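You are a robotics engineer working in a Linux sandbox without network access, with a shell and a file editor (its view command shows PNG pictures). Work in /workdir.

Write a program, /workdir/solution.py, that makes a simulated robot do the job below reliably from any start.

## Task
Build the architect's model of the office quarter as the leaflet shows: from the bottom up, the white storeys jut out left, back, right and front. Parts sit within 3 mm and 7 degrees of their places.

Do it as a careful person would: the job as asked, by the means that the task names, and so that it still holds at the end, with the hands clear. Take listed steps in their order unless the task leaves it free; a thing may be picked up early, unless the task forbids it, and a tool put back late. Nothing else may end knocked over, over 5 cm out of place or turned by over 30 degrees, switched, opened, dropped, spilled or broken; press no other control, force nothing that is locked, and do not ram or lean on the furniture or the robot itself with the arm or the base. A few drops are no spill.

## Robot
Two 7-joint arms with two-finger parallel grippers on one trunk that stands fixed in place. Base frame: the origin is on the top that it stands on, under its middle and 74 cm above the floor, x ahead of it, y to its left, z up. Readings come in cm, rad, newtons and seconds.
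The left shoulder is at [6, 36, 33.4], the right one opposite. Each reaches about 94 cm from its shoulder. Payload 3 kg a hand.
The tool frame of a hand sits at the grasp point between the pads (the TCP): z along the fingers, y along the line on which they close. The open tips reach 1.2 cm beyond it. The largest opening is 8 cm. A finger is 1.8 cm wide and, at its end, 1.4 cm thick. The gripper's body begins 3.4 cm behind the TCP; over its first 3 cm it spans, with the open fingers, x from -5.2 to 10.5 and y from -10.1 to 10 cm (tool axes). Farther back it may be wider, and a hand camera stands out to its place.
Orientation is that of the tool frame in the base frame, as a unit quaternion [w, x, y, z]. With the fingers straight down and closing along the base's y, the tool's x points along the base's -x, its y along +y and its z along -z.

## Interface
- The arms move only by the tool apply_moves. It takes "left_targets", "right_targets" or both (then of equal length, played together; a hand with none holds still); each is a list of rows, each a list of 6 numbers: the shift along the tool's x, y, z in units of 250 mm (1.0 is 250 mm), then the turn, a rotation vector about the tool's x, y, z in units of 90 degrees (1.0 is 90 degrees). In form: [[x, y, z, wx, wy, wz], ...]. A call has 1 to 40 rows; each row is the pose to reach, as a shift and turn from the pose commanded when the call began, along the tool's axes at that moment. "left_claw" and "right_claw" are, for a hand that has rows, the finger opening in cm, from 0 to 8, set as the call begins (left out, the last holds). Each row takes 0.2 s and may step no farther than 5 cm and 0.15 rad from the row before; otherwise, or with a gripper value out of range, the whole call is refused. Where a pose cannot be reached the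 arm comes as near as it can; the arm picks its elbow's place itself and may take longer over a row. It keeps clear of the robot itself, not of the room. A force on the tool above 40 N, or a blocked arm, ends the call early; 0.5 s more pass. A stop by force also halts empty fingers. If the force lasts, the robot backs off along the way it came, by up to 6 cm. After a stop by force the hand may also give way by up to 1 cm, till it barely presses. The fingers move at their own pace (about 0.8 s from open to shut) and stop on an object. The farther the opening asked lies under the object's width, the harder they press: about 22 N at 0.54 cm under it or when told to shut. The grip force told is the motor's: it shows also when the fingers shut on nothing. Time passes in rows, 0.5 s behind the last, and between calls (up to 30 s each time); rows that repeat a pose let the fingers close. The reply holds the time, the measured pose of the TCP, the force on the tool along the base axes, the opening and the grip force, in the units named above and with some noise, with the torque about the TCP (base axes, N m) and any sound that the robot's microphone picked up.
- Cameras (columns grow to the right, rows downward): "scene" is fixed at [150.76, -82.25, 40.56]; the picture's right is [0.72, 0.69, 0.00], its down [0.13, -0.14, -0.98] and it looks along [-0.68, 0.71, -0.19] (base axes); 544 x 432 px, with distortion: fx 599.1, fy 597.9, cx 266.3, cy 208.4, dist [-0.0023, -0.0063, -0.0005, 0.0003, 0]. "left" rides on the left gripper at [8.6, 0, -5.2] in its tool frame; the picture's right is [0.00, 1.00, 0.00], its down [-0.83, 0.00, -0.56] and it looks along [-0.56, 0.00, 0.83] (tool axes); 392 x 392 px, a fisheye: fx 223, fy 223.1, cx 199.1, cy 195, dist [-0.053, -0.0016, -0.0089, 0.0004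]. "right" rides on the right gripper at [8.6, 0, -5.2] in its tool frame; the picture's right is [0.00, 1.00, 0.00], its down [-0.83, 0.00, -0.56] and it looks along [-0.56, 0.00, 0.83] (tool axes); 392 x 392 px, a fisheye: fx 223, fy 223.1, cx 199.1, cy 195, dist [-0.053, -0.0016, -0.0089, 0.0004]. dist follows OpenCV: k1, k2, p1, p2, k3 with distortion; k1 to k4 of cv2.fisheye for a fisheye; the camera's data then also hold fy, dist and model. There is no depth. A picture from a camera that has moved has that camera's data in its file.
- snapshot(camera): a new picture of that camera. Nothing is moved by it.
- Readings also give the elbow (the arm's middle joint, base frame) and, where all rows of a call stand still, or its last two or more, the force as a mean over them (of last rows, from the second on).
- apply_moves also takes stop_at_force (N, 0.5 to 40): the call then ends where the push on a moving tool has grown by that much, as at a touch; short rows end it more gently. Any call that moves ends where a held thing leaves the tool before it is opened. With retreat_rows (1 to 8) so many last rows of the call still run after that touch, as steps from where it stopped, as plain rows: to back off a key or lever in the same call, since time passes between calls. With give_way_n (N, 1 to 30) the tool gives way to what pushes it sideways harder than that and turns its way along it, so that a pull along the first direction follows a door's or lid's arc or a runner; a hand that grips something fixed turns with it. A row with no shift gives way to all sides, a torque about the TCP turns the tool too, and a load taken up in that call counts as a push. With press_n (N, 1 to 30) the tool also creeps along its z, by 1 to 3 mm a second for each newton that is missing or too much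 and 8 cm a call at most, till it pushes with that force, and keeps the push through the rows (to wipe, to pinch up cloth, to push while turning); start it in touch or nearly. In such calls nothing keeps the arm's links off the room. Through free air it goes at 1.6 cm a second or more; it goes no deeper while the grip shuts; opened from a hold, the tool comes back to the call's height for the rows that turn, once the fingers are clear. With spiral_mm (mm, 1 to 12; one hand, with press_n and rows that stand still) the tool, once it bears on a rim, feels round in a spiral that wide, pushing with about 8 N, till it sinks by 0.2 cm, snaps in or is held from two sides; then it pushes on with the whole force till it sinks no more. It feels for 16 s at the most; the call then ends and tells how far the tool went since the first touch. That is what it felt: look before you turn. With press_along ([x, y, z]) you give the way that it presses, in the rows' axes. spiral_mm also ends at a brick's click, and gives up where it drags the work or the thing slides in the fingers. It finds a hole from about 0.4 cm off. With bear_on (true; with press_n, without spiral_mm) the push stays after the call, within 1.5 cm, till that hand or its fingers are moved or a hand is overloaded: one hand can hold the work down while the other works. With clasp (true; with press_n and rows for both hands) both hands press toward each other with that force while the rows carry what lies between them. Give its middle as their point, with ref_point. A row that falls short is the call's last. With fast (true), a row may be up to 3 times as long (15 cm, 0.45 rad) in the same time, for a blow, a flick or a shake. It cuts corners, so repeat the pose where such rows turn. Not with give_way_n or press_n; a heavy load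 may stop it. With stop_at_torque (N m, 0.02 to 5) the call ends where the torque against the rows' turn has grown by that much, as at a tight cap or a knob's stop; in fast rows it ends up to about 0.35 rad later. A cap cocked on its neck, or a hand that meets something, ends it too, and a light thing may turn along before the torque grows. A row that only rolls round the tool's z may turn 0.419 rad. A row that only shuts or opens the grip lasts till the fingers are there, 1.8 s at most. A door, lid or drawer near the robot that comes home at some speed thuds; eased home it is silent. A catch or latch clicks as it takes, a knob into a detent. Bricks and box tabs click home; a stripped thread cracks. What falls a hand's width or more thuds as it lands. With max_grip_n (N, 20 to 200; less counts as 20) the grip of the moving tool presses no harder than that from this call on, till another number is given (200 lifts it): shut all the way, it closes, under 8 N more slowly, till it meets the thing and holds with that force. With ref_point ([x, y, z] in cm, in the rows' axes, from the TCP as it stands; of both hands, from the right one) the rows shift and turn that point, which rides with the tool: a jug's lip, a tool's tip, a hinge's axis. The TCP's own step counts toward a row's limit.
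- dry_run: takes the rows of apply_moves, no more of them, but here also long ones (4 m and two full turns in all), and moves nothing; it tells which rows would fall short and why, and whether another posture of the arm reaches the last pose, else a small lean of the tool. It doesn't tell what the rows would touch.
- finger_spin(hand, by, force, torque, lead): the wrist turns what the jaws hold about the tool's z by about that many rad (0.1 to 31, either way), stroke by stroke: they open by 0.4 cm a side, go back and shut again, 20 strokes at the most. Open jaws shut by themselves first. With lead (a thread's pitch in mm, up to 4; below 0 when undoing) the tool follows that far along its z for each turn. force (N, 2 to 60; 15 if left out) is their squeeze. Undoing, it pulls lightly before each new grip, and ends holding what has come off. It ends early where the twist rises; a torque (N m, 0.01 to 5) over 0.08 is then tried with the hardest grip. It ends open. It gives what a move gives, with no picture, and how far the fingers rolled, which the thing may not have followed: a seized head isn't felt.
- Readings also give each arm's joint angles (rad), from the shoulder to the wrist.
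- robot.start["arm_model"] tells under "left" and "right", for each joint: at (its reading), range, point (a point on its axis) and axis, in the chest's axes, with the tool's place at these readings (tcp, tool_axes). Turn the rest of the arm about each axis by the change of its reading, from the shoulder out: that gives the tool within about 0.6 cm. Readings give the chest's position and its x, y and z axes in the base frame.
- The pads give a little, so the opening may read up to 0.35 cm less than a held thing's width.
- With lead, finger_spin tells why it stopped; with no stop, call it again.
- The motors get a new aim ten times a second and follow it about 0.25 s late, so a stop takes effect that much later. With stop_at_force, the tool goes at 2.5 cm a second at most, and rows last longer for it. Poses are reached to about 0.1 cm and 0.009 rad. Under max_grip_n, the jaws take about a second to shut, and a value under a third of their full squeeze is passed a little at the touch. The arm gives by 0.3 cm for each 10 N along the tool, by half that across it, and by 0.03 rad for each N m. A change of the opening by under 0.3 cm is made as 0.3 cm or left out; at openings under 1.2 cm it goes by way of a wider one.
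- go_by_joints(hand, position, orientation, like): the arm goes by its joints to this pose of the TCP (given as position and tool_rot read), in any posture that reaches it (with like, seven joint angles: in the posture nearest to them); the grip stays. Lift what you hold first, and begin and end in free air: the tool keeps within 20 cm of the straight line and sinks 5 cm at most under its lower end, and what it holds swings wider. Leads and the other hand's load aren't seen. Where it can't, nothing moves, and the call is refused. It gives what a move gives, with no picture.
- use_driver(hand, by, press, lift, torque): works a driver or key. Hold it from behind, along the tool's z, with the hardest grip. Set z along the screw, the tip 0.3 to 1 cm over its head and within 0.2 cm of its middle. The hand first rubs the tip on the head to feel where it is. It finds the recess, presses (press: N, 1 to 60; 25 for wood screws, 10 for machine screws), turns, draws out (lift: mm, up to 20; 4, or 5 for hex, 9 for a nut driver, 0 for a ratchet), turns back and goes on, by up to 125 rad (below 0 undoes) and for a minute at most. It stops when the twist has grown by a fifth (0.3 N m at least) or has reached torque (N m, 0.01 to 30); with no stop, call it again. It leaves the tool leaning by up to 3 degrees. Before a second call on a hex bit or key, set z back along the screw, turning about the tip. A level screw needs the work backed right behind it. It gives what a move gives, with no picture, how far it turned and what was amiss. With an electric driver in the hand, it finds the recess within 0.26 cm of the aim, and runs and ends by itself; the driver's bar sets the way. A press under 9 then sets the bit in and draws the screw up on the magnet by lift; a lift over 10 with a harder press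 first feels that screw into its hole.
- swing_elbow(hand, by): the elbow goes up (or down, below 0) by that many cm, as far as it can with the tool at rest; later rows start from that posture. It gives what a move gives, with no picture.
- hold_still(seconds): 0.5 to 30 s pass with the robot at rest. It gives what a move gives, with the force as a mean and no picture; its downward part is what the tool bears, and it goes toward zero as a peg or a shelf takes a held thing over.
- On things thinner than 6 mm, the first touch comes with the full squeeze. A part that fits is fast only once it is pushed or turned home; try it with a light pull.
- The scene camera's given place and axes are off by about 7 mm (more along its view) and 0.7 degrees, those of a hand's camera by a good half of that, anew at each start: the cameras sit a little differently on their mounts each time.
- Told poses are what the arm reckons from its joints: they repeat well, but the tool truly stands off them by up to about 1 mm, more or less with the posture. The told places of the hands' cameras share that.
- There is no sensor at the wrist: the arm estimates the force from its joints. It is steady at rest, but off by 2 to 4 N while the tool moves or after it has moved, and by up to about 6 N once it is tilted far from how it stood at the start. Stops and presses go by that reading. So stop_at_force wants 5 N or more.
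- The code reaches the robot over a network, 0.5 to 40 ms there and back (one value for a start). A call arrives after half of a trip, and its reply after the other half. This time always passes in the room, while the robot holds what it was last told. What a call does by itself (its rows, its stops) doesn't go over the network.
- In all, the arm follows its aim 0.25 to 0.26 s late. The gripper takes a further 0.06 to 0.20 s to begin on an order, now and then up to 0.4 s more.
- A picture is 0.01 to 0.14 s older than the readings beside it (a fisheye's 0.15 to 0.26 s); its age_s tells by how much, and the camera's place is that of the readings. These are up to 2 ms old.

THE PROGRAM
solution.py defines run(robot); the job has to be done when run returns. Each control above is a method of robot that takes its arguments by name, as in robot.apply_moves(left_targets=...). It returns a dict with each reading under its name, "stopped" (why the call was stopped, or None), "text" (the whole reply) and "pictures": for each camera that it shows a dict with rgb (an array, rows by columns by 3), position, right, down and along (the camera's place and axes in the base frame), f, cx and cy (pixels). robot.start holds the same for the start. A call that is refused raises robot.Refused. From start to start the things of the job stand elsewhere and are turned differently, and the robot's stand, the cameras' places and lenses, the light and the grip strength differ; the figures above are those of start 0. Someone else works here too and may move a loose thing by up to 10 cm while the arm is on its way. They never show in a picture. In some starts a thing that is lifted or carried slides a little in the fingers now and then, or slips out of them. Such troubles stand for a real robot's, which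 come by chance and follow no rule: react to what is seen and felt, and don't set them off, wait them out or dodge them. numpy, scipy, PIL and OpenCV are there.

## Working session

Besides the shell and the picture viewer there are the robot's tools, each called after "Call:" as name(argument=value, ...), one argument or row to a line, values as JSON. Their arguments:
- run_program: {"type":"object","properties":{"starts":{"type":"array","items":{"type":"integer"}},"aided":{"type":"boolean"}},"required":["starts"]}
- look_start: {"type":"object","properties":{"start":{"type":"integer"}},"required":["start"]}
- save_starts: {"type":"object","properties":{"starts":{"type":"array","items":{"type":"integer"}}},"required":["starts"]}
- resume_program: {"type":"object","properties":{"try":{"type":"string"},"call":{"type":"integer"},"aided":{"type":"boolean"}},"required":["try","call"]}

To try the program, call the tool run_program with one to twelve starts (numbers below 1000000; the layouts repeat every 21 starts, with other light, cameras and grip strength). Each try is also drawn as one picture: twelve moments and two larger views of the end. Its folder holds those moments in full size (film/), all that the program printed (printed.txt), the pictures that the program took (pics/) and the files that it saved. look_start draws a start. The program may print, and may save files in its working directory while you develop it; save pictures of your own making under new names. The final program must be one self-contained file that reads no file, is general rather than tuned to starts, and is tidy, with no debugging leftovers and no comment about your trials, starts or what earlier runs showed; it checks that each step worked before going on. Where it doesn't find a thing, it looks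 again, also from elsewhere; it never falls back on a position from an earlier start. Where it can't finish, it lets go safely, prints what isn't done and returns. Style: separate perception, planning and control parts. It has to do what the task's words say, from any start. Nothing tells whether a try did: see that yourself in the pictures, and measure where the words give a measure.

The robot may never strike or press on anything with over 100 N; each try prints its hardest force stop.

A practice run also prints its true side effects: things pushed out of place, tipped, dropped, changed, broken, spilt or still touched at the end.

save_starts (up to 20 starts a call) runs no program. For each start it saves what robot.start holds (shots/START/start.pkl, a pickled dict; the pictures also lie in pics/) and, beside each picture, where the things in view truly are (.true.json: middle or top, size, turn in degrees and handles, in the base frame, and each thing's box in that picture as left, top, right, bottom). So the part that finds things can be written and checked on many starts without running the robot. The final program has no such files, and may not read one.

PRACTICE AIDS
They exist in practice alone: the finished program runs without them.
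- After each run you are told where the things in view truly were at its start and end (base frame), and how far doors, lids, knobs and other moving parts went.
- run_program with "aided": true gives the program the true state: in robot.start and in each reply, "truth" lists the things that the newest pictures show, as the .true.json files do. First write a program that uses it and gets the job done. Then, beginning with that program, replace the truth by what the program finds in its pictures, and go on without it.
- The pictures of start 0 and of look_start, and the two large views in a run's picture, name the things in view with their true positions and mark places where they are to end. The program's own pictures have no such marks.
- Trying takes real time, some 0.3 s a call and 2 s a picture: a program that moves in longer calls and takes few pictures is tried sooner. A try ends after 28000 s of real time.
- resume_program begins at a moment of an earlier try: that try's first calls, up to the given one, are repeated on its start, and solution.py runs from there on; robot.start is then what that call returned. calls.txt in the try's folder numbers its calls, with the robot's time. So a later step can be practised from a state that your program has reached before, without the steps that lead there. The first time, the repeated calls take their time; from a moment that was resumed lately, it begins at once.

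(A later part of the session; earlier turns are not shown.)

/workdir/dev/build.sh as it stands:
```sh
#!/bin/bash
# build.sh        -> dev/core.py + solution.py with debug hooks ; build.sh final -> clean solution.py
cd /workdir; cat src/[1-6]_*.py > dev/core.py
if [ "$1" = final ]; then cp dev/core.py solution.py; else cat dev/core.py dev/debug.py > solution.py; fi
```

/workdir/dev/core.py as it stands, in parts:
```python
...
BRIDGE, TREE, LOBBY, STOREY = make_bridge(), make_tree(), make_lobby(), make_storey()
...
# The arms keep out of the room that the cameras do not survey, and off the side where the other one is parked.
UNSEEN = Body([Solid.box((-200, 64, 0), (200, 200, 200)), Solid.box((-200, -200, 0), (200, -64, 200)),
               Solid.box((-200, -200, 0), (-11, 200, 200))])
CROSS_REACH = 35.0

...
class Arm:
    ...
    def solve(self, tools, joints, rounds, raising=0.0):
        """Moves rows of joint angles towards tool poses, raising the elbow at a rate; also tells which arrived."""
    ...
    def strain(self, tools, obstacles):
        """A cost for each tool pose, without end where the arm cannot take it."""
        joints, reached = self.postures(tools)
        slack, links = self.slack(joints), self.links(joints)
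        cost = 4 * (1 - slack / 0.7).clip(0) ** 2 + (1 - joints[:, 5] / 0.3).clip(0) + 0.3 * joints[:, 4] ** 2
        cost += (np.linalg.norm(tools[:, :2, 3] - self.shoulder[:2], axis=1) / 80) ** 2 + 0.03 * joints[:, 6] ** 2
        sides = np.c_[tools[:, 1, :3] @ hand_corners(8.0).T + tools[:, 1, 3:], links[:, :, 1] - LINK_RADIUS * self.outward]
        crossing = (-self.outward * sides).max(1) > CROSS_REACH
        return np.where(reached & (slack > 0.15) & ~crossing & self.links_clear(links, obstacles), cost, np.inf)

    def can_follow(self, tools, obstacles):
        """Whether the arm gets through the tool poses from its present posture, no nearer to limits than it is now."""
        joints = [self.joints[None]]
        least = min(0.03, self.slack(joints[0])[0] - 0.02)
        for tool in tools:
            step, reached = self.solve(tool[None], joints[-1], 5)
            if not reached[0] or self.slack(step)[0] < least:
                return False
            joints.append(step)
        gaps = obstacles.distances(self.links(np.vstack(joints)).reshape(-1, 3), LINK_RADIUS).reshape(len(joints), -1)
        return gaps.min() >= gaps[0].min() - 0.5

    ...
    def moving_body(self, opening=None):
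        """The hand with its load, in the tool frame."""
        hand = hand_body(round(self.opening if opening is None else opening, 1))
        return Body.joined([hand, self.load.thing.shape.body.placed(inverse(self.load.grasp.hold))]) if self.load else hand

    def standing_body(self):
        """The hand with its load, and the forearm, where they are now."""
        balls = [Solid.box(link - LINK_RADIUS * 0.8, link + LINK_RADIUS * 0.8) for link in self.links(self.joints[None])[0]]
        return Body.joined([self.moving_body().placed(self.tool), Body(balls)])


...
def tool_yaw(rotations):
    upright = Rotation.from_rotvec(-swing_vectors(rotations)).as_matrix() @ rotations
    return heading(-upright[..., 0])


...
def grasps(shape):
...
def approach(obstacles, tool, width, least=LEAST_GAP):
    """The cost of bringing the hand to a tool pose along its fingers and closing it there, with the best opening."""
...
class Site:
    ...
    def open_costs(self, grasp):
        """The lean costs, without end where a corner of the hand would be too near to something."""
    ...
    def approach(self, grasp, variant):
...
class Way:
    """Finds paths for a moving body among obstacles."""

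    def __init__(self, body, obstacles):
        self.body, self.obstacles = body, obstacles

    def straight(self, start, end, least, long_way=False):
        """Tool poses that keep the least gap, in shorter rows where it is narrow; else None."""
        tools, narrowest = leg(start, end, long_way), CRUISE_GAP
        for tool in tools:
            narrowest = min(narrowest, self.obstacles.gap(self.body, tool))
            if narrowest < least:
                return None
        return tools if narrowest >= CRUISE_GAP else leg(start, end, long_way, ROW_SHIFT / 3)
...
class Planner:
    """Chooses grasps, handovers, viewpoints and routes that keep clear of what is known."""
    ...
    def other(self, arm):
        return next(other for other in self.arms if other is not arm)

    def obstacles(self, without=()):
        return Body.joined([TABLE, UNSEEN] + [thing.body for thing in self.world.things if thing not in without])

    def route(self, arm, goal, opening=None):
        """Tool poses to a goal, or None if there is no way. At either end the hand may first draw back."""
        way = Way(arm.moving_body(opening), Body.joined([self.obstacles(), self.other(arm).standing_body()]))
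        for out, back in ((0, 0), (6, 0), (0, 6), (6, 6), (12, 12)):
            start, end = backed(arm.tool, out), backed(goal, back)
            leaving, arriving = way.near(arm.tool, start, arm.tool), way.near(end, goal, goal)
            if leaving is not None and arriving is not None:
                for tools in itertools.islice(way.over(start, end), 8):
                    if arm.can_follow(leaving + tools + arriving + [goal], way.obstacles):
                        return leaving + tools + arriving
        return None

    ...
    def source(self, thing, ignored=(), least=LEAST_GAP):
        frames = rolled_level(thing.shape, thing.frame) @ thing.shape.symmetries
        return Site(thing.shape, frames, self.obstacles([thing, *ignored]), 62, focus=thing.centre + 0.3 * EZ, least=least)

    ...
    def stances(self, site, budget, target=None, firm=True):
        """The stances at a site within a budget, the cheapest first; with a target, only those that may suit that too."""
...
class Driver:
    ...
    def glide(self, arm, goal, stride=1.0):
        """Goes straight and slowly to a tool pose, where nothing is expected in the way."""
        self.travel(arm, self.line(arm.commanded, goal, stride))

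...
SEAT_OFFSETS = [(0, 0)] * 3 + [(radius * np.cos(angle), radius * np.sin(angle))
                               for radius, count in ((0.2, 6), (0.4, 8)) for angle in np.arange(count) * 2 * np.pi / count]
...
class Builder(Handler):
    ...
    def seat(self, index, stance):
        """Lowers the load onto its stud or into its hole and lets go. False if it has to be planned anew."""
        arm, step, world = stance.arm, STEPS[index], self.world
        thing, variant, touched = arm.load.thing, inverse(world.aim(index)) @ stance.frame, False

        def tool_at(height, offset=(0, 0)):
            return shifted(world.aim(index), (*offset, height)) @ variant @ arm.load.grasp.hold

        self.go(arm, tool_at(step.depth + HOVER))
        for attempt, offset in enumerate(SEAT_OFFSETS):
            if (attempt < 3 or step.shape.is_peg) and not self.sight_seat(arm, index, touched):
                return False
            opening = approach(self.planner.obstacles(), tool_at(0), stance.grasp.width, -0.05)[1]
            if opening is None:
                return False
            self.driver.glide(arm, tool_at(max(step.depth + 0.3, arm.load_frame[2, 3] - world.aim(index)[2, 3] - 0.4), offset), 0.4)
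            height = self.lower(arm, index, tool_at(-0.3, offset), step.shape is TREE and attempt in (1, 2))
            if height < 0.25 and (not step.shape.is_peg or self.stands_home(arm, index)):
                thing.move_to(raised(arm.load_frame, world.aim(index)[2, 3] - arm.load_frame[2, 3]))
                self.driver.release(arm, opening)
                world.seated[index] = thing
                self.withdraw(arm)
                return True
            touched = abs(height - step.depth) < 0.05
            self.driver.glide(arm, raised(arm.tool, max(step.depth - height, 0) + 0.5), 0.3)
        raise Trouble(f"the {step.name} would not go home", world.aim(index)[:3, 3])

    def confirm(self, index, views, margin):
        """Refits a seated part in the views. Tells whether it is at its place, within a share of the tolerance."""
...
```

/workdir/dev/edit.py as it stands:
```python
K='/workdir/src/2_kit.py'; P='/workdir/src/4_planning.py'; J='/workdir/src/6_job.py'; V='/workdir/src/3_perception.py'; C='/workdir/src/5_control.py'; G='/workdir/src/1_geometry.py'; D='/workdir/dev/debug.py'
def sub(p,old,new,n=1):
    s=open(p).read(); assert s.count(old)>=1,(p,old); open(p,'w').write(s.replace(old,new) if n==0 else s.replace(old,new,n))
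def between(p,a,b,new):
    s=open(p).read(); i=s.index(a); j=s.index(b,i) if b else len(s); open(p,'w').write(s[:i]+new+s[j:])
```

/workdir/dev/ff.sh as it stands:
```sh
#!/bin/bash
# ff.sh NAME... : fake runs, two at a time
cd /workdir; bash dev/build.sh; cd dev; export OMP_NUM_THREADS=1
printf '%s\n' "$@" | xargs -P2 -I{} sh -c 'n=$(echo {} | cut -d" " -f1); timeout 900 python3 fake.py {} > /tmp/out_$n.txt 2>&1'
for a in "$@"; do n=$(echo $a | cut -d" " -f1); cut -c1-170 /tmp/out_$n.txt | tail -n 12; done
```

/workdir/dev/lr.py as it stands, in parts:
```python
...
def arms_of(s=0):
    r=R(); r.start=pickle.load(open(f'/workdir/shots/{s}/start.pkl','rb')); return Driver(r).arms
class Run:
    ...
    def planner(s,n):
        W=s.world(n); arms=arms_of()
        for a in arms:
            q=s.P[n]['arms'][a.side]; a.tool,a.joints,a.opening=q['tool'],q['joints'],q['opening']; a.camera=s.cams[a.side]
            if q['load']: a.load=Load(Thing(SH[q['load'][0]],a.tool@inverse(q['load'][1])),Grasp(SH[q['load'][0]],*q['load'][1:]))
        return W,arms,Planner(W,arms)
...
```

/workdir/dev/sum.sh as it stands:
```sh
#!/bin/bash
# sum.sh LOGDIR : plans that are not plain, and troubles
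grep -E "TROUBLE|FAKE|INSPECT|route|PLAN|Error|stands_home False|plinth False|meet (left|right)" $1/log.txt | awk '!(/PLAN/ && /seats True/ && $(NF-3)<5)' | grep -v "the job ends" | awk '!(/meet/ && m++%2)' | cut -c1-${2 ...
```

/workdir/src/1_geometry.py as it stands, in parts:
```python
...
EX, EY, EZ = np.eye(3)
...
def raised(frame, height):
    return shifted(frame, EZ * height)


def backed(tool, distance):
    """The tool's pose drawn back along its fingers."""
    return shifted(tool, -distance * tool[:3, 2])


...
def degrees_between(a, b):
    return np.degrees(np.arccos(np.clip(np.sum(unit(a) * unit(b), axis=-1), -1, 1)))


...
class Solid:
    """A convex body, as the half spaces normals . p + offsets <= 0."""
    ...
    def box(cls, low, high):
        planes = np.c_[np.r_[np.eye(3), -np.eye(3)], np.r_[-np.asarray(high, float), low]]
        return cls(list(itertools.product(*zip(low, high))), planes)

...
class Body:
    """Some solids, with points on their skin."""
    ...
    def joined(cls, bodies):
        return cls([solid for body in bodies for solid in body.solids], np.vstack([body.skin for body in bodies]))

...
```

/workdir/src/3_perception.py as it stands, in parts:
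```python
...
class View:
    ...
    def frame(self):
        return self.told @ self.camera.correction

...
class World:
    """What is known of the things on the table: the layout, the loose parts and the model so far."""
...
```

```bash
cd /workdir/dev && bash ff.sh 008_start7 008_start8 008_start15 009_start10 "009_start1 move=[1,7] slip=[3,9,14]"; for n in 008_start7 008_start8 008_start15 009_start10 009_start1; do echo "-- $n"; bash sum.sh /tmp/fake_$n 110 | head -24; done
```

```text
The model is built.
149 s, 453 calls, 119 pictures
008_start7 seated 18 sim time 827
Stopped: the plinth, the board and the leaflet were not found.
Stopped: the left hand has no clear way back.
Not done: lower wing floor, upper wing floor, solar roof, round hall, dome, footbridge, tree 1, tree 2, tree 3, tree 4, lobby block, storey jutting left, storey jutting b
19 s, 4 calls, 0 pictures
008_start8 seated 0 sim time 9
The model is built.
120 s, 381 calls, 105 pictures
008_start15 seated 18 sim time 682
The model is built.
124 s, 386 calls, 105 pictures
009_start10 seated 18 sim time 713
solar roof: the solar roof slipped out of the fingers.
FAKE t351 moves tree [-2.65 -2.58  0.89]
tree 1: the tree is not where it was.
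FAKE t420 slips tree
FAKE t420 DROP tree 0.9
tree 2: the tree slipped out of the fingers.
FAKE t643 slips lobby block
FAKE t643 DROP lobby block 0.9
lobby block: the lobby block slipped out of the fingers.
The model is built.
168 s, 484 calls, 135 pictures
009_start1 seated 18 sim time 911
-- 008_start7
[59 c152 p46] PLAN tree cost 10.5 seats True 6.9s
      meet left c2.3 tcp [ 53.48 -12.    15.  ] lean 48 yaw -82 w0.5 o2.3 hold [-0.33  0.    0.95] 
[67 c183 p54] PLAN tree cost 10.3 seats True 3.2s
      meet left c2.4 tcp [ 53.48 -12.    15.  ] lean 48 yaw -82 w0.5 o2.3 hold [-0.33  0.    0.95] 
[76 c216 p62] PLAN tree cost 8.4 seats False 1.1s
[76 c216 p62] PLAN tree cost 8.4 seats False 4.1s
[80 c234 p66] PLAN tree cost 9.3 seats True 1.5s
      meet left c1.5 tcp [ 53.48 -12.    15.  ] lean 48 yaw -82 w0.5 o2.3 hold [-0.33  0.    0.95] 
[88 c265 p74] PLAN none 0.3s
[91 c265 p74] PLAN none 1.0s
[95 c265 p74] PLAN tree cost 8.9 seats False 3.2s
[95 c265 p74] PLAN tree cost 8.9 seats False 9.0s
[99 c283 p78] PLAN tree cost 9.6 seats True 1.5s
      meet left c1.7 tcp [ 53.48 -12.    15.  ] lean 48 yaw -82 w0.5 o2.3 hold [-0.33  0.    0.95] 
[139 c411 p107] PLAN spire cost 12.2 seats True 4.2s
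      meet left c3.3 tcp [ 53.48 -12.    15.  ] lean 55 yaw -80 w0.5 o2.3 hold [-0.75  0.   -0.4 ] 
-- 008_start8
[0 c4 p0] route left None 0.2s [54.   20.   33.94]
[0 c4 p0] route left None 0.3s [49.98 44.   30.41]
[0 c4 p0] route left None 0.2s [53.52 18.02 33.84]
[1 c4 p0] route left None 0.3s [49.98 44.   30.41]
[1 c4 p0] route left None 0.2s [53.86 20.   37.83]
[1 c4 p0] route left None 0.3s [49.98 44.   30.41]
[1 c4 p0] route left None 0.2s [53.37 18.02 37.74]
[2 c4 p0] route left None 0.3s [49.98 44.   30.41]
[2 c4 p0] route left None 0.2s [53.71 20.   42.73]
[2 c4 p0] route left None 0.3s [49.98 44.   30.41]
[2 c4 p0] route left None 0.2s [53.21 18.01 42.64]
[3 c4 p0] route left None 0.3s [49.98 44.   30.41]
[3 c4 p0] route left None 0.2s [53.56 20.   48.63]
[3 c4 p0] route left None 0.3s [49.98 44.   30.41]
[3 c4 p0] route left None 0.2s [53.05 18.   48.55]
[3 c4 p0] route left None 0.3s [49.98 44.   30.41]
[4 c4 p0] route left None 0.2s [49.98 44.   30.41]
[4 c4 p0] route left None 0.2s [49.98 44.   30.41]
[4 c4 p0] route left None 0.2s [49.98 44.   30.41]
[4 c4 p0] route left None 0.2s [49.98 44.   30.41]
[5 c4 p0] route left None 0.2s [49.98 44.   30.41]
[5 c4 p0] route left None 0.2s [49.98 44.   30.41]
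[5 c4 p0] route left None 0.2s [49.98 44.   30.41]
[5 c4 p0] route left None 0.2s [49.98 44.   30.41]
-- 008_start15
[49 c77 p31] PLAN wing floor cost 7.3 seats True 4.2s
[71 c181 p56] PLAN tree cost 9.6 seats True 1.4s
      meet left c1.6 tcp [ 53.3 -12.   15. ] lean 48 yaw -82 w0.5 o2.3 hold [-0.33  0.    0.95] 
[77 c213 p64] PLAN tree cost 12.8 seats True 2.1s
      meet right c4.5 tcp [ 53.3 -12.   15. ] lean 48 yaw 82 w0.5 o2.3 hold [-0.78  0.    0.95] 
[113 c338 p93] PLAN spire cost 12.0 seats True 1.9s
      meet left c3.2 tcp [ 53.3 -12.   15. ] lean 48 yaw -82 w0.5 o2.3 hold [-0.78  0.   -0.2 ] 
-- 009_start10
[64 c164 p51] PLAN tree cost 9.8 seats True 2.4s
      meet left c2.1 tcp [ 53.57 -12.    15.  ] lean 48 yaw -82 w0.5 o2.3 hold [-0.33  0.    0.95] 
[72 c196 p59] PLAN tree cost 10.1 seats True 2.8s
      meet left c2.3 tcp [ 53.57 -12.    15.  ] lean 55 yaw -80 w0.5 o2.3 hold [-0.75  0.    0.75] 
[78 c229 p67] PLAN tree cost 14.2 seats True 1.2s
      meet right c6.8 tcp [ 53.57 -12.    15.  ] lean 48 yaw 82 w0.5 o2.3 hold [-0.78  0.    0.5 ] 
[117 c357 p96] PLAN spire cost 11.6 seats True 3.6s
-- 009_start1
[44 c83 p31]    FAKE moves wing floor [-6.83 -1.3  -0.02]
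[44 c85 p32] TROUBLE the wing floor is not where it was [65.68 45.84  2.27]
[52 c117 p40]    FAKE slips solar roof
[52 c117 p40]    FAKE DROP solar roof 0.9
[52 c117 p40] TROUBLE the solar roof slipped out of the fingers [48.08 47.49  4.56]
[68 c182 p56]    FAKE moves tree [-2.65 -2.58  0.89]
[69 c183 p57] TROUBLE the tree is not where it was [70.31 26.98  2.5 ]
[80 c209 p66] PLAN tree cost 10.7 seats True 3.8s
      meet left c3.1 tcp [ 53.45 -12.    15.  ] lean 55 yaw 100 w0.5 o2.3 hold [0.75 0.   0.3 ] 
[81 c220 p68]    FAKE slips tree
[81 c220 p68]    FAKE DROP tree 0.9
[81 c220 p68] TROUBLE the tree slipped out of the fingers [64.76 22.83  6.78]
[87 c228 p72] PLAN tree cost 11.4 seats True 3.8s
      meet left c3.7 tcp [ 53.45 -12.    15.  ] lean 55 yaw -80 w0.5 o2.3 hold [-0.75  0.    0.3 ] 
[95 c260 p80] PLAN tree cost 14.3 seats True 2.7s
      meet left c6.5 tcp [ 53.45 -12.    15.  ] lean 48 yaw -82 w0.5 o2.3 hold [-0.78  0.    0.95] 
[103 c292 p88] PLAN none 0.6s
[106 c292 p88] PLAN tree cost 13.2 seats False 0.5s
[106 c292 p88] PLAN tree cost 13.2 seats False 5.4s
[112 c310 p92] PLAN tree cost 9.8 seats True 2.4s
      meet left c1.8 tcp [ 53.45 -12.    15.  ] lean 48 yaw -82 w0.5 o2.3 hold [-0.33  0.    0.95] 
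[125 c347 p101]    FAKE slips lobby block
[125 c347 p101]    FAKE DROP lobby block 0.9
[125 c347 p101] TROUBLE the lobby block slipped out of the fingers [64.4  -4.21  4.42]
```

```bash
cd /workdir/dev && cat > t_x.py <<'E'
from lr import *
for s in range(21):
    arms=arms_of(s); P=Planner(World(),arms); line='%2d'%s
    for a in arms:
        T=raised(a.tool,max(0,a.parking[2,3]+2-a.tool[2,3])); j,ok=a.solve(T[None],a.joints[None],20); t0=a.tool; a.tool,a.joints=T,j[0]
        line+=' | %s lean %2.0f yaw %4.0f %s'%(t0[:3,3].round(),degrees_between(t0[:3,2],-EZ),tool_yaw(t0[:3,:3]),a.joints.round(1))
    print(line,[P.route(a,a.parking) is not None for a in arms], arms[0].shoulder.round(1))
print(arms[0].limits.T)
E
OMP_NUM_THREADS=1 python3 t_x.py | tr -s ' '
```

```text
 0 | [51. 42. 28.] lean 0 yaw -0 [-0.1 -0.3 0. 2.4 0. 1. -0.1] | [ 69. -36. 28.] lean 0 yaw -0 [-0. 0.3 0. 1.7 -0. 1.1 0. ] [True, True] [ 6. 36. 33.4]
 1 | [49. 33. 26.] lean 0 yaw -0 [ 0. -0.3 0.1 2.5 0. 1. 0.1] | [ 69. -36. 26.] lean 0 yaw -0 [-0. 0.3 0. 1.7 -0. 1.1 0. ] [True, True] [ 6. 36. 33.4]
 2 | [51. 40. 31.] lean 0 yaw -0 [-0.1 -0.3 0. 2.4 0. 1. -0.1] | [55. -9. 32.] lean 0 yaw -0 [ 0.4 0. 0.1 2. -0. 1.1 0.5] [True, True] [ 6. 36. 33.4]
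 3 | [46. 28. 32.] lean 0 yaw -0 [ 0.1 -0.4 0.1 2.5 0. 1. 0.2] | [ 64. -14. 35.] lean 0 yaw -0 [ 0.3 0.2 0.1 1.7 -0. 1.2 0.4] [True, True] [ 6. 36. 33.4]
 4 | [44. 34. 36.] lean 0 yaw 0 [ 0. -0.5 0. 2.5 0. 1.1 0.1] | [52. -8. 33.] lean 0 yaw -0 [ 0.5 -0. 0.1 2.1 0. 1.1 0.5] [True, True] [ 6. 36. 33.4]
 5 | [52. 39. 27.] lean 0 yaw -0 [-0.1 -0.3 0. 2.4 0. 1. -0.1] | [ 59. -15. 36.] lean 0 yaw 0 [ 0.3 0.1 0.1 1.9 -0. 1.2 0.4] [True, True] [ 6. 36. 33.4]
 6 | [50. 47. 28.] lean 0 yaw -0 [-0.3 -0.3 0. 2.4 0. 1. -0.2] | [55. -9. 27.] lean 0 yaw 0 [ 0.6 0. -0.1 2.1 0. 1.1 0.5] [True, True] [ 6. 36. 33.4]
 7 | [59. 36. 26.] lean 0 yaw -0 [ 0. -0. -0. 2.1 -0. 1. -0. ] | [ 57. -19. 32.] lean 0 yaw -0 [ 0.2 -0. 0.1 2.1 0. 1. 0.3] [True, True] [ 6. 36. 33.4]
 8 | [38. 55. 29.] lean 0 yaw -0 [-0.6 -0.5 0. 2.6 0. 1.1 -0.6] | [56. 2. 33.] lean 0 yaw 0 [ 0.6 0.2 0.1 1.8 -0. 1.1 0.7] [False, True] [ 6. 36. 33.4]
 9 | [50. 37. 36.] lean 0 yaw 0 [-0. -0.3 0. 2.4 0. 1.1 -0. ] | [ 54. -13. 29.] lean 0 yaw -0 [ 0.4 -0. 0.1 2.1 0. 1. 0.4] [True, True] [ 6. 36. 33.4]
10 | [51. 35. 28.] lean 0 yaw -0 [ 0. -0.3 0. 2.4 0. 1. 0. ] | [ 61. -11. 27.] lean 0 yaw -0 [ 0.4 0.2 0.1 1.9 -0. 1.1 0.4] [True, True] [ 6. 36. 33.4]
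11 | [51. 37. 28.] lean 0 yaw -0 [-0. -0.3 0. 2.4 0. 1. -0. ] | [65. -7. 30.] lean 0 yaw -0 [ 0.4 0.3 0.1 1.6 -0. 1.2 0.5] [True, True] [ 6. 36. 33.4]
12 | [49. 34. 34.] lean 0 yaw -0 [ 0. -0.3 -0. 2.4 -0. 1.1 0. ] | [54. -6. 30.] lean 0 yaw 0 [ 0.5 0.1 0.1 2. -0. 1.1 0.6] [True, True] [ 6. 36. 33.4]
13 | [59. 36. 30.] lean 0 yaw -0 [-0. -0.1 -0. 2.2 -0. 1. -0. ] | [ 53. -15. 30.] lean 0 yaw -0 [ 0.3 -0.1 0.1 2.2 0. 1. 0.4] [True, True] [ 6. 36. 33.4]
14 | [52. 43. 30.] lean 0 yaw -0 [-0.1 -0.2 -0. 2.4 -0. 1. -0.1] | [55. -8. 27.] lean 0 yaw -0 [ 0.5 0.1 0. 2. -0. 1.1 0.5] [True, True] [ 6. 36. 33.4]
15 | [47. 30. 30.] lean 0 yaw -0 [ 0.1 -0.4 0.1 2.5 0. 1. 0.1] | [ 64. -11. 34.] lean 0 yaw -0 [ 0.3 0.2 0.1 1.7 -0. 1.2 0.4] [True, True] [ 6. 36. 33.4]
16 | [52. 43. 29.] lean 0 yaw 0 [-0.1 -0.2 -0. 2.4 -0. 1. -0.1] | [ 55. -12. 28.] lean 0 yaw 0 [ 0.4 -0. 0.1 2.1 0. 1. 0.5] [True, True] [ 6. 36. 33.4]
17 | [53. 44. 31.] lean 0 yaw -0 [-0.2 -0.2 -0. 2.3 0. 1. -0.2] | [55. -3. 30.] lean 0 yaw -0 [ 0.5 0.1 0.1 1.9 -0. 1.1 0.6] [True, True] [ 6. 36. 33.4]
18 | [51. 40. 29.] lean 0 yaw -0 [-0.1 -0.3 0. 2.4 0. 1. -0.1] | [ 54. -11. 26.] lean 0 yaw -0 [ 0.4 -0. 0.1 2.1 0. 1. 0.5] [True, True] [ 6. 36. 33.4]
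19 | [59. 28. 30.] lean 0 yaw -0 [ 0.1 -0. 0.1 2.1 0. 1. 0.2] | [ 62. -25. 27.] lean 0 yaw -0 [ 0.1 0.1 0.1 2. -0. 1.1 0.2] [True, True] [ 6. 36. 33.4]
20 | [61. 33. 34.] lean 0 yaw -0 [ 0.1 -0. -0. 2.1 0. 1.1 0. ] | [ 64. -12. 30.] lean 0 yaw -0 [ 0.3 0.2 0.1 1.8 -0. 1.1 0.4] [True, True] [ 6. 36. 33.4]
[[-2.862 -1.728 -2.862 0.105 -2.862 -0.576 -3.648]
 [ 2.862 1.728 2.862 3.037 2.862 3.124 2.077]]
```

```bash
cd /workdir/dev && python3 - <<'E'
from edit import *
sub(P,'''    """Finds paths for a moving body among obstacles."""

    def __init__(self, body, obstacles):
        self.body, self.obstacles = body, obstacles
''','''    """Finds paths for a moving body among obstacles. One that escapes may begin too near, if it gets no nearer."""

    def __init__(self, body, obstacles, escapes):
        self.body, self.obstacles, self.escapes = body, obstacles, escapes
''')
sub(P,'''        for tool in tools:
            narrowest = min(narrowest, self.obstacles.gap(self.body, tool))
            if narrowest < least:
                return None
''','''        widest = self.obstacles.gap(self.body, start) if self.escapes else np.inf
        for tool in tools:
            gap = self.obstacles.gap(self.body, tool)
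            if gap < min(least, widest - 0.1):
                return None
            narrowest, widest = min(narrowest, gap), max(widest, gap)
''')
sub(P,'''        way = Way(arm.moving_body(opening), Body.joined([self.obstacles(), self.other(arm).standing_body()]))
        for out, back in ((0, 0), (6, 0), (0, 6), (6, 6), (12, 12)):
            start, end = backed(arm.tool, out), backed(goal, back)
''','''        body, obstacles = arm.moving_body(opening), Body.joined([self.obstacles(), self.other(arm).standing_body()])
        for out, back, escapes in ((0, 0, False), (6, 0, False), (0, 6, False), (6, 6, False), (12, 12, False), (0, 0, True)):
            way, start, end = Way(body, obstacles, escapes), backed(arm.tool, out), backed(goal, back)
''')
E
bash ff.sh 008_start8 "008_start10 seed=3 slip=[2,8,9,16,20]"; for n in 008_start8 008_start10; do echo "-- $n"; bash sum.sh /tmp/fake_$n 110 | head -24; done
```

```text
upper wing floor: the left hand has no clear way.
upper wing floor: the left hand has no clear way.
upper wing floor: the left hand has no clear way.
upper wing floor: the left hand has no clear way.
upper wing floor: the left hand has no clear way.
upper wing floor: the left hand has no clear way.
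upper wing floor: the left hand has no clear way.
upper wing floor: the left hand has no clear way.
tree 1: the left hand has no clear way.
Not done: upper wing floor, solar roof.
318 s, 675 calls, 154 pictures
008_start8 seated 16 sim time 1160
FAKE t355 DROP tree 0.9
tree 1: the tree slipped out of the fingers.
FAKE t645 slips storey
FAKE t645 DROP storey 0.9
FAKE t645 HIT right hand-storey [ 65.42 -18.43   4.27]
storey jutting back: the storey slipped out of the fingers.
FAKE t755 slips roof garden
FAKE t755 DROP roof garden 0.9
roof garden: the roof garden slipped out of the fingers.
The model is built.
180 s, 469 calls, 132 pictures
008_start10 seated 18 sim time 883
-- 008_start8
[53 c76 p32] PLAN wing floor cost 5.2 seats True 3.8s
[58 c90 p35] PLAN wing floor cost 7.5 seats True 2.7s
[61 c151 p39] TROUBLE the upper wing floor would not go home [37.97 25.25  4.71]
[61 c151 p39] PLAN wing floor cost 3.4 seats False 0.0s
[68 c179 p49] PLAN wing floor cost 5.9 seats True 2.8s
[72 c241 p53] TROUBLE the upper wing floor would not go home [37.99 25.26  4.72]
[72 c241 p53] PLAN wing floor cost 3.8 seats False 0.1s
[81 c267 p63] PLAN wing floor cost 6.4 seats True 4.2s
[87 c268 p63] route left None 5.8s [55.39 49.78 10.15]
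[92 c268 p63] route left None 5.1s [55.39 49.78 10.15]
[92 c268 p63] TROUBLE the left hand has no clear way None
[100 c268 p63] PLAN wing floor cost 6.6 seats True 7.7s
[105 c329 p67] TROUBLE the upper wing floor would not go home [37.97 25.27  4.73]
[105 c329 p67] PLAN wing floor cost 3.7 seats False 0.1s
[117 c354 p77] PLAN wing floor cost 8.4 seats True 6.6s
[123 c355 p77] route left None 5.1s [55.36 49.78 10.17]
[128 c355 p77] route left None 5.3s [55.36 49.78 10.17]
[128 c355 p77] TROUBLE the left hand has no clear way None
[135 c355 p77] PLAN wing floor cost 8.5 seats True 6.7s
[138 c355 p77] route left None 3.0s [53.87 48.91  9.39]
[142 c355 p77] route left None 3.6s [53.87 48.91  9.39]
[142 c355 p77] TROUBLE the left hand has no clear way None
[149 c355 p77] PLAN wing floor cost 9.4 seats True 7.3s
[152 c355 p77] route left None 3.2s [53.87 48.91  9.39]
-- 008_start10
[46 c87 p32]    FAKE slips wing floor
[46 c87 p32]    FAKE DROP wing floor 0.9
[46 c87 p32] TROUBLE the wing floor slipped out of the fingers [57.56 43.34  4.46]
[72 c172 p53]    FAKE slips tree
[72 c172 p53]    FAKE DROP tree 0.9
[72 c172 p53]    FAKE HIT left hand-tree [70.32 18.31  5.55]
[72 c172 p53] TROUBLE the tree slipped out of the fingers [70.33 18.3   0.9 ]
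[79 c191 p59]    FAKE slips tree
[79 c191 p59]    FAKE DROP tree 0.9
[79 c191 p59] TROUBLE the tree slipped out of the fingers [70.35 18.28  3.52]
[93 c218 p68] PLAN tree cost 9.9 seats True 3.1s
      meet left c2.2 tcp [ 53.59 -12.    15.  ] lean 48 yaw -82 w0.5 o2.3 hold [-0.33  0.    0.95] 
[104 c250 p76] PLAN tree cost 10.1 seats True 4.6s
      meet left c2.2 tcp [ 53.59 -12.    15.  ] lean 55 yaw -80 w0.5 o2.3 hold [-0.75  0.    0.75] 
[112 c283 p84] PLAN tree cost 12.7 seats True 2.5s
      meet right c4.6 tcp [ 53.59 -12.    15.  ] lean 48 yaw 82 w0.5 o2.3 hold [-0.33  0.    0.95] 
[132 c349 p99]    FAKE slips storey
[132 c349 p99]    FAKE DROP storey 0.9
[132 c349 p99]    FAKE HIT right hand-storey [ 65.42 -18.43   4.27]
[132 c349 p99] TROUBLE the storey slipped out of the fingers [ 65.38 -19.73   1.87]
[150 c405 p113]    FAKE slips roof garden
[150 c405 p113]    FAKE DROP roof garden 0.9
[150 c405 p113] TROUBLE the roof garden slipped out of the fingers [48.68 -7.15  4.45]
[170 c442 p123] PLAN spire cost 11.6 seats True 3.8s
```

```bash
cd /workdir/dev && grep -A27 -m1 "==== step 0" /tmp/fake_008_start8/log.txt | cut -c1-170 | grep -v "track [^w]"; grep -A22 -m1 "==== step 1 " /tmp/fake_008_start8/log.txt | cut -c1-170 | grep -v "track [^w]"
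```

```text
[49 c76 p32] ==== step 0 lower wing floor
[53 c76 p32] PLAN wing floor cost 5.2 seats True 3.8s
      pick left c2.8 tcp [51.77 46.54  2.63] lean 15 yaw -93 w4.4 o6.2 hold [-2.59  0.    1.71]
      drop left c2.4 tcp [38.   22.64  4.37] lean 15 yaw -89 w4.4 o6.2 hold [-2.59  0.    1.71]
[54 c79 p33]   track wing floor score 0.72 (was 0.52) seen 76 moved [ 0.02  0.03 -0.   -0.15 -0.18 -0.02] truth d [-0.01  0.04  0.02] tilt 0/0.2 dyaw -0.0
[54 c79 p33]   track wing floor score 0.42 (was 0.38) seen 105 moved [0.02 0.05 0.01 0.48 0.43 0.22] truth d [0.01 0.04 0.69] tilt 180/0.6 dyaw 0.2
[54 c81 p33]   feel False left to go [-0. -0. -0.] F [0. 0. 0.] 
[54 c82 p33]   closed True 4.310000000000004 21
[55 c85 p34]   held wing floor score 0.70 moved(tool) [ 0.04 -0.01 -0.03] [ 0.33  0.36 -0.11] truth d [-0.02  0.07  0.06] tilt 0/0.5 dyaw 0.2
[55 c85 p34]   plinth True 0.72 seen 170 [44.08 18.56  0.92] lean 0.0 yaw 90.9
[55 c87 p34]    stopped: stopped by seat .. stopped by seat
[55 c87 p34]   feel True left to go [-0.   -0.   -0.35] F [0. 0. 0.] load [37.97 25.27  2.77] lean 0.0 yaw 90.9
[55 c87 p34]   lower 0.05 
[56 c90 p35]   plinth True 0.71 seen 300 [44.09 18.54  0.9 ] lean 0.0 yaw 90.9
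[56 c90 p35]   track wing floor score 0.77 (was 0.52) seen 76 moved [-0.   -0.02  0.01  0.35 -0.15 -0.16] truth d [-0.    0.03  0.  ] tilt 0/0.4 dyaw 0.0
[56 c90 p35]   confirm lower wing floor True [0.02 0.42]
[56 c90 p35] ==== step 1 upper wing floor
[58 c90 p35] PLAN wing floor cost 7.5 seats True 2.7s
      pick left c4.9 tcp [58.34 54.09  2.78] lean 15 yaw -93 w4.4 o5.0 hold [1.49 0.   2.09]
      drop left c2.6 tcp [38.01 23.75  6.79] lean 15 yaw -89 w4.4 o6.2 hold [1.49 0.   2.09]
[59 c92 p36]   track wing floor score 0.65 (was 0.38) seen 76 moved [-0.02 -0.    0.02 -0.51 -0.06 -0.29] truth d [-0.01  0.04  0.71] tilt 180/0.5 dyaw -0.1
[56 c90 p35] ==== step 1 upper wing floor
[58 c90 p35] PLAN wing floor cost 7.5 seats True 2.7s
      pick left c4.9 tcp [58.34 54.09  2.78] lean 15 yaw -93 w4.4 o5.0 hold [1.49 0.   2.09]
      drop left c2.6 tcp [38.01 23.75  6.79] lean 15 yaw -89 w4.4 o6.2 hold [1.49 0.   2.09]
[59 c92 p36]   track wing floor score 0.65 (was 0.38) seen 76 moved [-0.02 -0.    0.02 -0.51 -0.06 -0.29] truth d [-0.01  0.04  0.71] tilt 180/0.5 dyaw -0.1
[59 c94 p36]   feel False left to go [ 0. -0.  0.] F [0. 0. 0.] 
[59 c95 p36]   closed True 4.310000000000004 21
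[60 c98 p37]   held wing floor score 0.50 moved(tool) [ 0.02  0.   -0.  ] [-0.2   0.11 -0.15] truth d [-0.01  0.04  0.73] tilt 179/0.3 dyaw 0.0
[60 c98 p37]   plinth True 0.71 seen 184 [44.08 18.55  0.92] lean 0.0 yaw 90.8
[60 c98 p37]   track wing floor score 0.27 (was 0.52) seen 13 moved [-0.01  0.   -0.    0.11  0.01  0.05] truth d [-0.01  0.04  0.03] tilt 0/0.5 dyaw 0.0
[60 c100 p37]    stopped: stopped by load-wing floor .. stopped by load-wing floor
[60 c100 p37]   feel True left to go [ 0.    0.   -1.75] F [0. 0. 0.] load [37.98 25.25  6.17] lean 0.0 yaw -89.2
[60 c100 p37]   lower 1.45 
[60 c102 p38]   held wing floor score 0.51 moved(tool) [ 0. -0. -0.] [-0.12 -0.01 -0.03] truth d [-0.01  0.04  0.73] tilt 180/0.1 dyaw 0.0
[60 c102 p38]   plinth True 0.71 seen 183 [44.08 18.54  0.92] lean 0.0 yaw 90.9
[60 c102 p38]   track wing floor score 0.27 (was 0.52) seen 13 moved [-0.    0.    0.    0.07  0.02 -0.1 ] truth d [-0.02  0.04  0.03] tilt 0/0.5 dyaw -0.1
[60 c104 p38]    stopped: stopped by load-wing floor .. stopped by load-wing floor
[60 c104 p38]   feel True left to go [ 0.  -0.  -1.7] F [0. 0. 0.] load [37.98 25.26  6.12] lean 0.0 yaw -89.1
[60 c104 p38]   lower 1.40 
```

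```bash
cd /workdir/dev && python3 - <<'E'
from edit import *
between(P,'UNSEEN = Body(','CROSS_REACH =','''UNSEEN = Body([Solid.box((-200, 65.3, 0), (200, 200, 200)), Solid.box((-200, -200, 0), (200, -65.3, 200)),
               Solid.box((-200, -200, 0), (-11, 200, 200))])
''')
sub(P,"CROSS_REACH = 35.0","CROSS_REACH, SIDE_REACH = 35.0, 63.6")
sub(P,'''        crossing = (-self.outward * sides).max(1) > CROSS_REACH
        return np.where(reached & (slack > 0.15) & ~crossing & self.links_clear''','''        inside = ((-self.outward * sides).max(1) < CROSS_REACH) & ((self.outward * sides).max(1) < SIDE_REACH)
        return np.where(reached & (slack > 0.15) & inside & self.links_clear''')
sub(J,"for attempt, offset in enumerate(SEAT_OFFSETS):","for attempt, offset in enumerate(SEAT_OFFSETS[:None if step.shape.is_peg else 9]):")
sub(J,'''            self.driver.glide(arm, raised(arm.tool, max(step.depth - height, 0) + 0.5), 0.3)
''','''            self.driver.glide(arm, raised(arm.tool, max(step.depth - height, 0) + 0.5), 0.3)
            if height > step.depth + 0.5 and attempt > 0:
                break
''')
E
bash build.sh; OMP_NUM_THREADS=1 python3 sv.py 008_start8 | head -4;  bash ff.sh 008_start8 "008_start0 seed=5 move=[3,12]"; for n in 008_start8; do echo "-- $n"; bash sum.sh /tmp/fake_$n 110 | head -24; done
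```

```text
008_start8 25 views 43s
   wing floor 12s: 0.48 ok; 0.46 ok
   tree 3s: 0.57 at [64.4 51.8  2.5] lean 0; 0.54 at [57.8 34.6  2.1] lean 89; 0.54 at [57.7  5.4  2. ] lean 90; 0.50 ok
   spire 13s: 0.41 ok; 0.31 at [30.7 24.4  0.8] lean 87; 0.29 at [32.  38.9  0.6] lean 96
solar roof: the wing floor is not seen at its place.
Not done: footbridge.
222 s, 539 calls, 168 pictures
008_start8 seated 17 sim time 1006
FAKE t205 moves round hall [-0.18  2.01 -0.01]
round hall: the round hall is not where it was.
FAKE t521 moves lobby block [-2.24 -4.19 -0.01]
lobby block: the lobby block is not where it was.
The model is built.
145 s, 430 calls, 120 pictures
008_start0 seated 18 sim time 779
-- 008_start8
[39 c72 p30] PLAN wing floor cost 5.2 seats True 3.0s
[43 c86 p33] PLAN wing floor cost 6.3 seats True 2.2s
[47 c99 p36] PLAN solar roof cost 5.7 seats True 1.7s
[49 c109 p38] TROUBLE the wing floor is not seen at its place [37.98 25.29  6.07]
[49 c109 p38] PLAN solar roof cost 2.8 seats False 0.0s
[55 c135 p48] PLAN solar roof cost 5.5 seats True 2.0s
[68 c175 p57] PLAN none 0.3s
[72 c175 p57] PLAN none 0.3s
[72 c175 p57] PLAN none 0.7s
[72 c175 p57] PLAN none 9.3s
[76 c179 p59] route left None 3.0s [28.46 30.73 22.56]
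[80 c180 p59] route left None 3.2s [28.46 30.73 22.56]
[87 c189 p63] PLAN none 0.3s
[91 c189 p63] PLAN none 0.3s
[92 c189 p63] PLAN none 0.9s
[92 c189 p63] PLAN none 9.0s
[95 c193 p65] route left None 2.6s [28.47 30.71 22.56]
[99 c194 p65] route left None 3.3s [28.47 30.71 22.56]
[112 c234 p84] PLAN none 0.4s
[116 c234 p84] PLAN none 0.3s
[118 c234 p84] PLAN none 1.1s
[118 c234 p84] PLAN none 9.8s
[121 c240 p86] route left None 2.8s [28.46 30.72 22.56]
[125 c241 p86] route left None 3.2s [28.46 30.72 22.56]
```

```bash
cd /workdir/dev && grep -B5 -m1 "TROUBLE" /tmp/fake_008_start8/log.txt | cut -c1-170; cat > t_x.py <<'E'
from lr import *
r=Run('/tmp/fake_008_start8'); W,arms,P=r.planner(56)
t=[t for t in W.loose if t.shape is BRIDGE][0]; print(t.frame.round(2),t.centre,W.leaflet.frame.round(2))
for least in (.1,-.2):
  for s in P.stances(P.source(t,least=least),16,firm=False)[:6]: tool=s.frame@s.grasp.hold; print('   ',s.arm.side,'%.1f'%s.cost,s.grasp.width,s.grasp.hold[:3,3],'lean %.0f yaw %.0f'%(degrees_between(tool[:3,2],-EZ),tool_yaw(tool[:3,:3])),s.opening)
print([(u.shape.name,u.centre.round(1)) for u in W.loose if np.linalg.norm(u.centre-t.centre)<16])
S=P.source(t)
for g in grasps(BRIDGE):
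    if g.fits and np.isfinite(S.open_costs(g)).any():
        for v in np.flatnonzero(np.isfinite(S.open_costs(g))):
            tool=S.frames[v]@g.hold; print(g.width,g.hold[:3,3],tool[:3,2].round(2),'yaw %.0f'%tool_yaw(tool[:3,:3]),S.approach(g,v),[a.strain(np.array([tool,backed(tool,7)]),S.obstacles).round(1).tolist() for a in arms])
E
OMP_NUM_THREADS=1 python3 t_x.py | head -50
```

```text
[48 c104 p37]   feel False left to go [ 0.  0. -0.] F [0. 0. 0.] 
[48 c105 p37]   closed True 4.310000000000004 21
[48 c109 p38]   held solar roof score 0.62 moved(tool) [-0.06 -0.   -0.03] [0.21 0.04 0.05] truth d [ 0.01 -0.91  0.02] tilt 0/0.2 dyaw 0.0
[48 c109 p38]   plinth True 0.73 seen 156 [44.08 18.56  0.92] lean 0.0 yaw 90.8
[49 c109 p38]   track wing floor score 0.02 (was 0.48) seen 51 moved [ 0.    0.01 -0.   -0.07 -0.01 -0.13] truth d [-0.01  0.08  0.02] tilt 0/0.4 dyaw -0.3
[49 c109 p38] TROUBLE the wing floor is not seen at its place [37.98 25.29  6.07]
[[-0.02 -0.   -1.   30.87]
 [-1.    0.    0.02 37.02]
 [ 0.    1.   -0.    1.01]
 [ 0.    0.    0.    1.  ]] [29.219 37.053  0.999] [[ 0.03 -0.86 -0.5  29.89]
 [ 1.    0.02  0.02  6.43]
 [-0.   -0.5   0.86  0.71]
 [ 0.    0.    0.    1.  ]]
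[('footbridge', array([29.2, 37.1,  1. ]))]
1.3 [-0.7   0.53  2.65] [ 0. -0. -1.] yaw -91 (np.float64(0.0003320954244468091), 3.1) [[inf, inf], [inf, inf]]
1.3 [-0.7  -0.53  2.65] [ 0. -0. -1.] yaw -91 (np.float64(0.00023789009584117315), 3.1) [[inf, inf], [inf, inf]]
1.3 [0.7  0.53 2.65] [ 0. -0. -1.] yaw -91 (np.float64(0.0002378900956943009), 3.1) [[inf, inf], [inf, inf]]
1.3 [ 0.7  -0.53  2.65] [ 0. -0. -1.] yaw -91 (np.float64(0.0003320954242732057), 3.1) [[inf, inf], [inf, inf]]
7.2 [ 0.    -0.632  2.135] [-0.5   0.01 -0.87] yaw -1 (inf, None) [[2.3, 1.8], [inf, inf]]
7.2 [0.    0.632 2.135] [-0.5   0.01 -0.87] yaw -1 (inf, None) [[2.3, 1.8], [inf, inf]]
```

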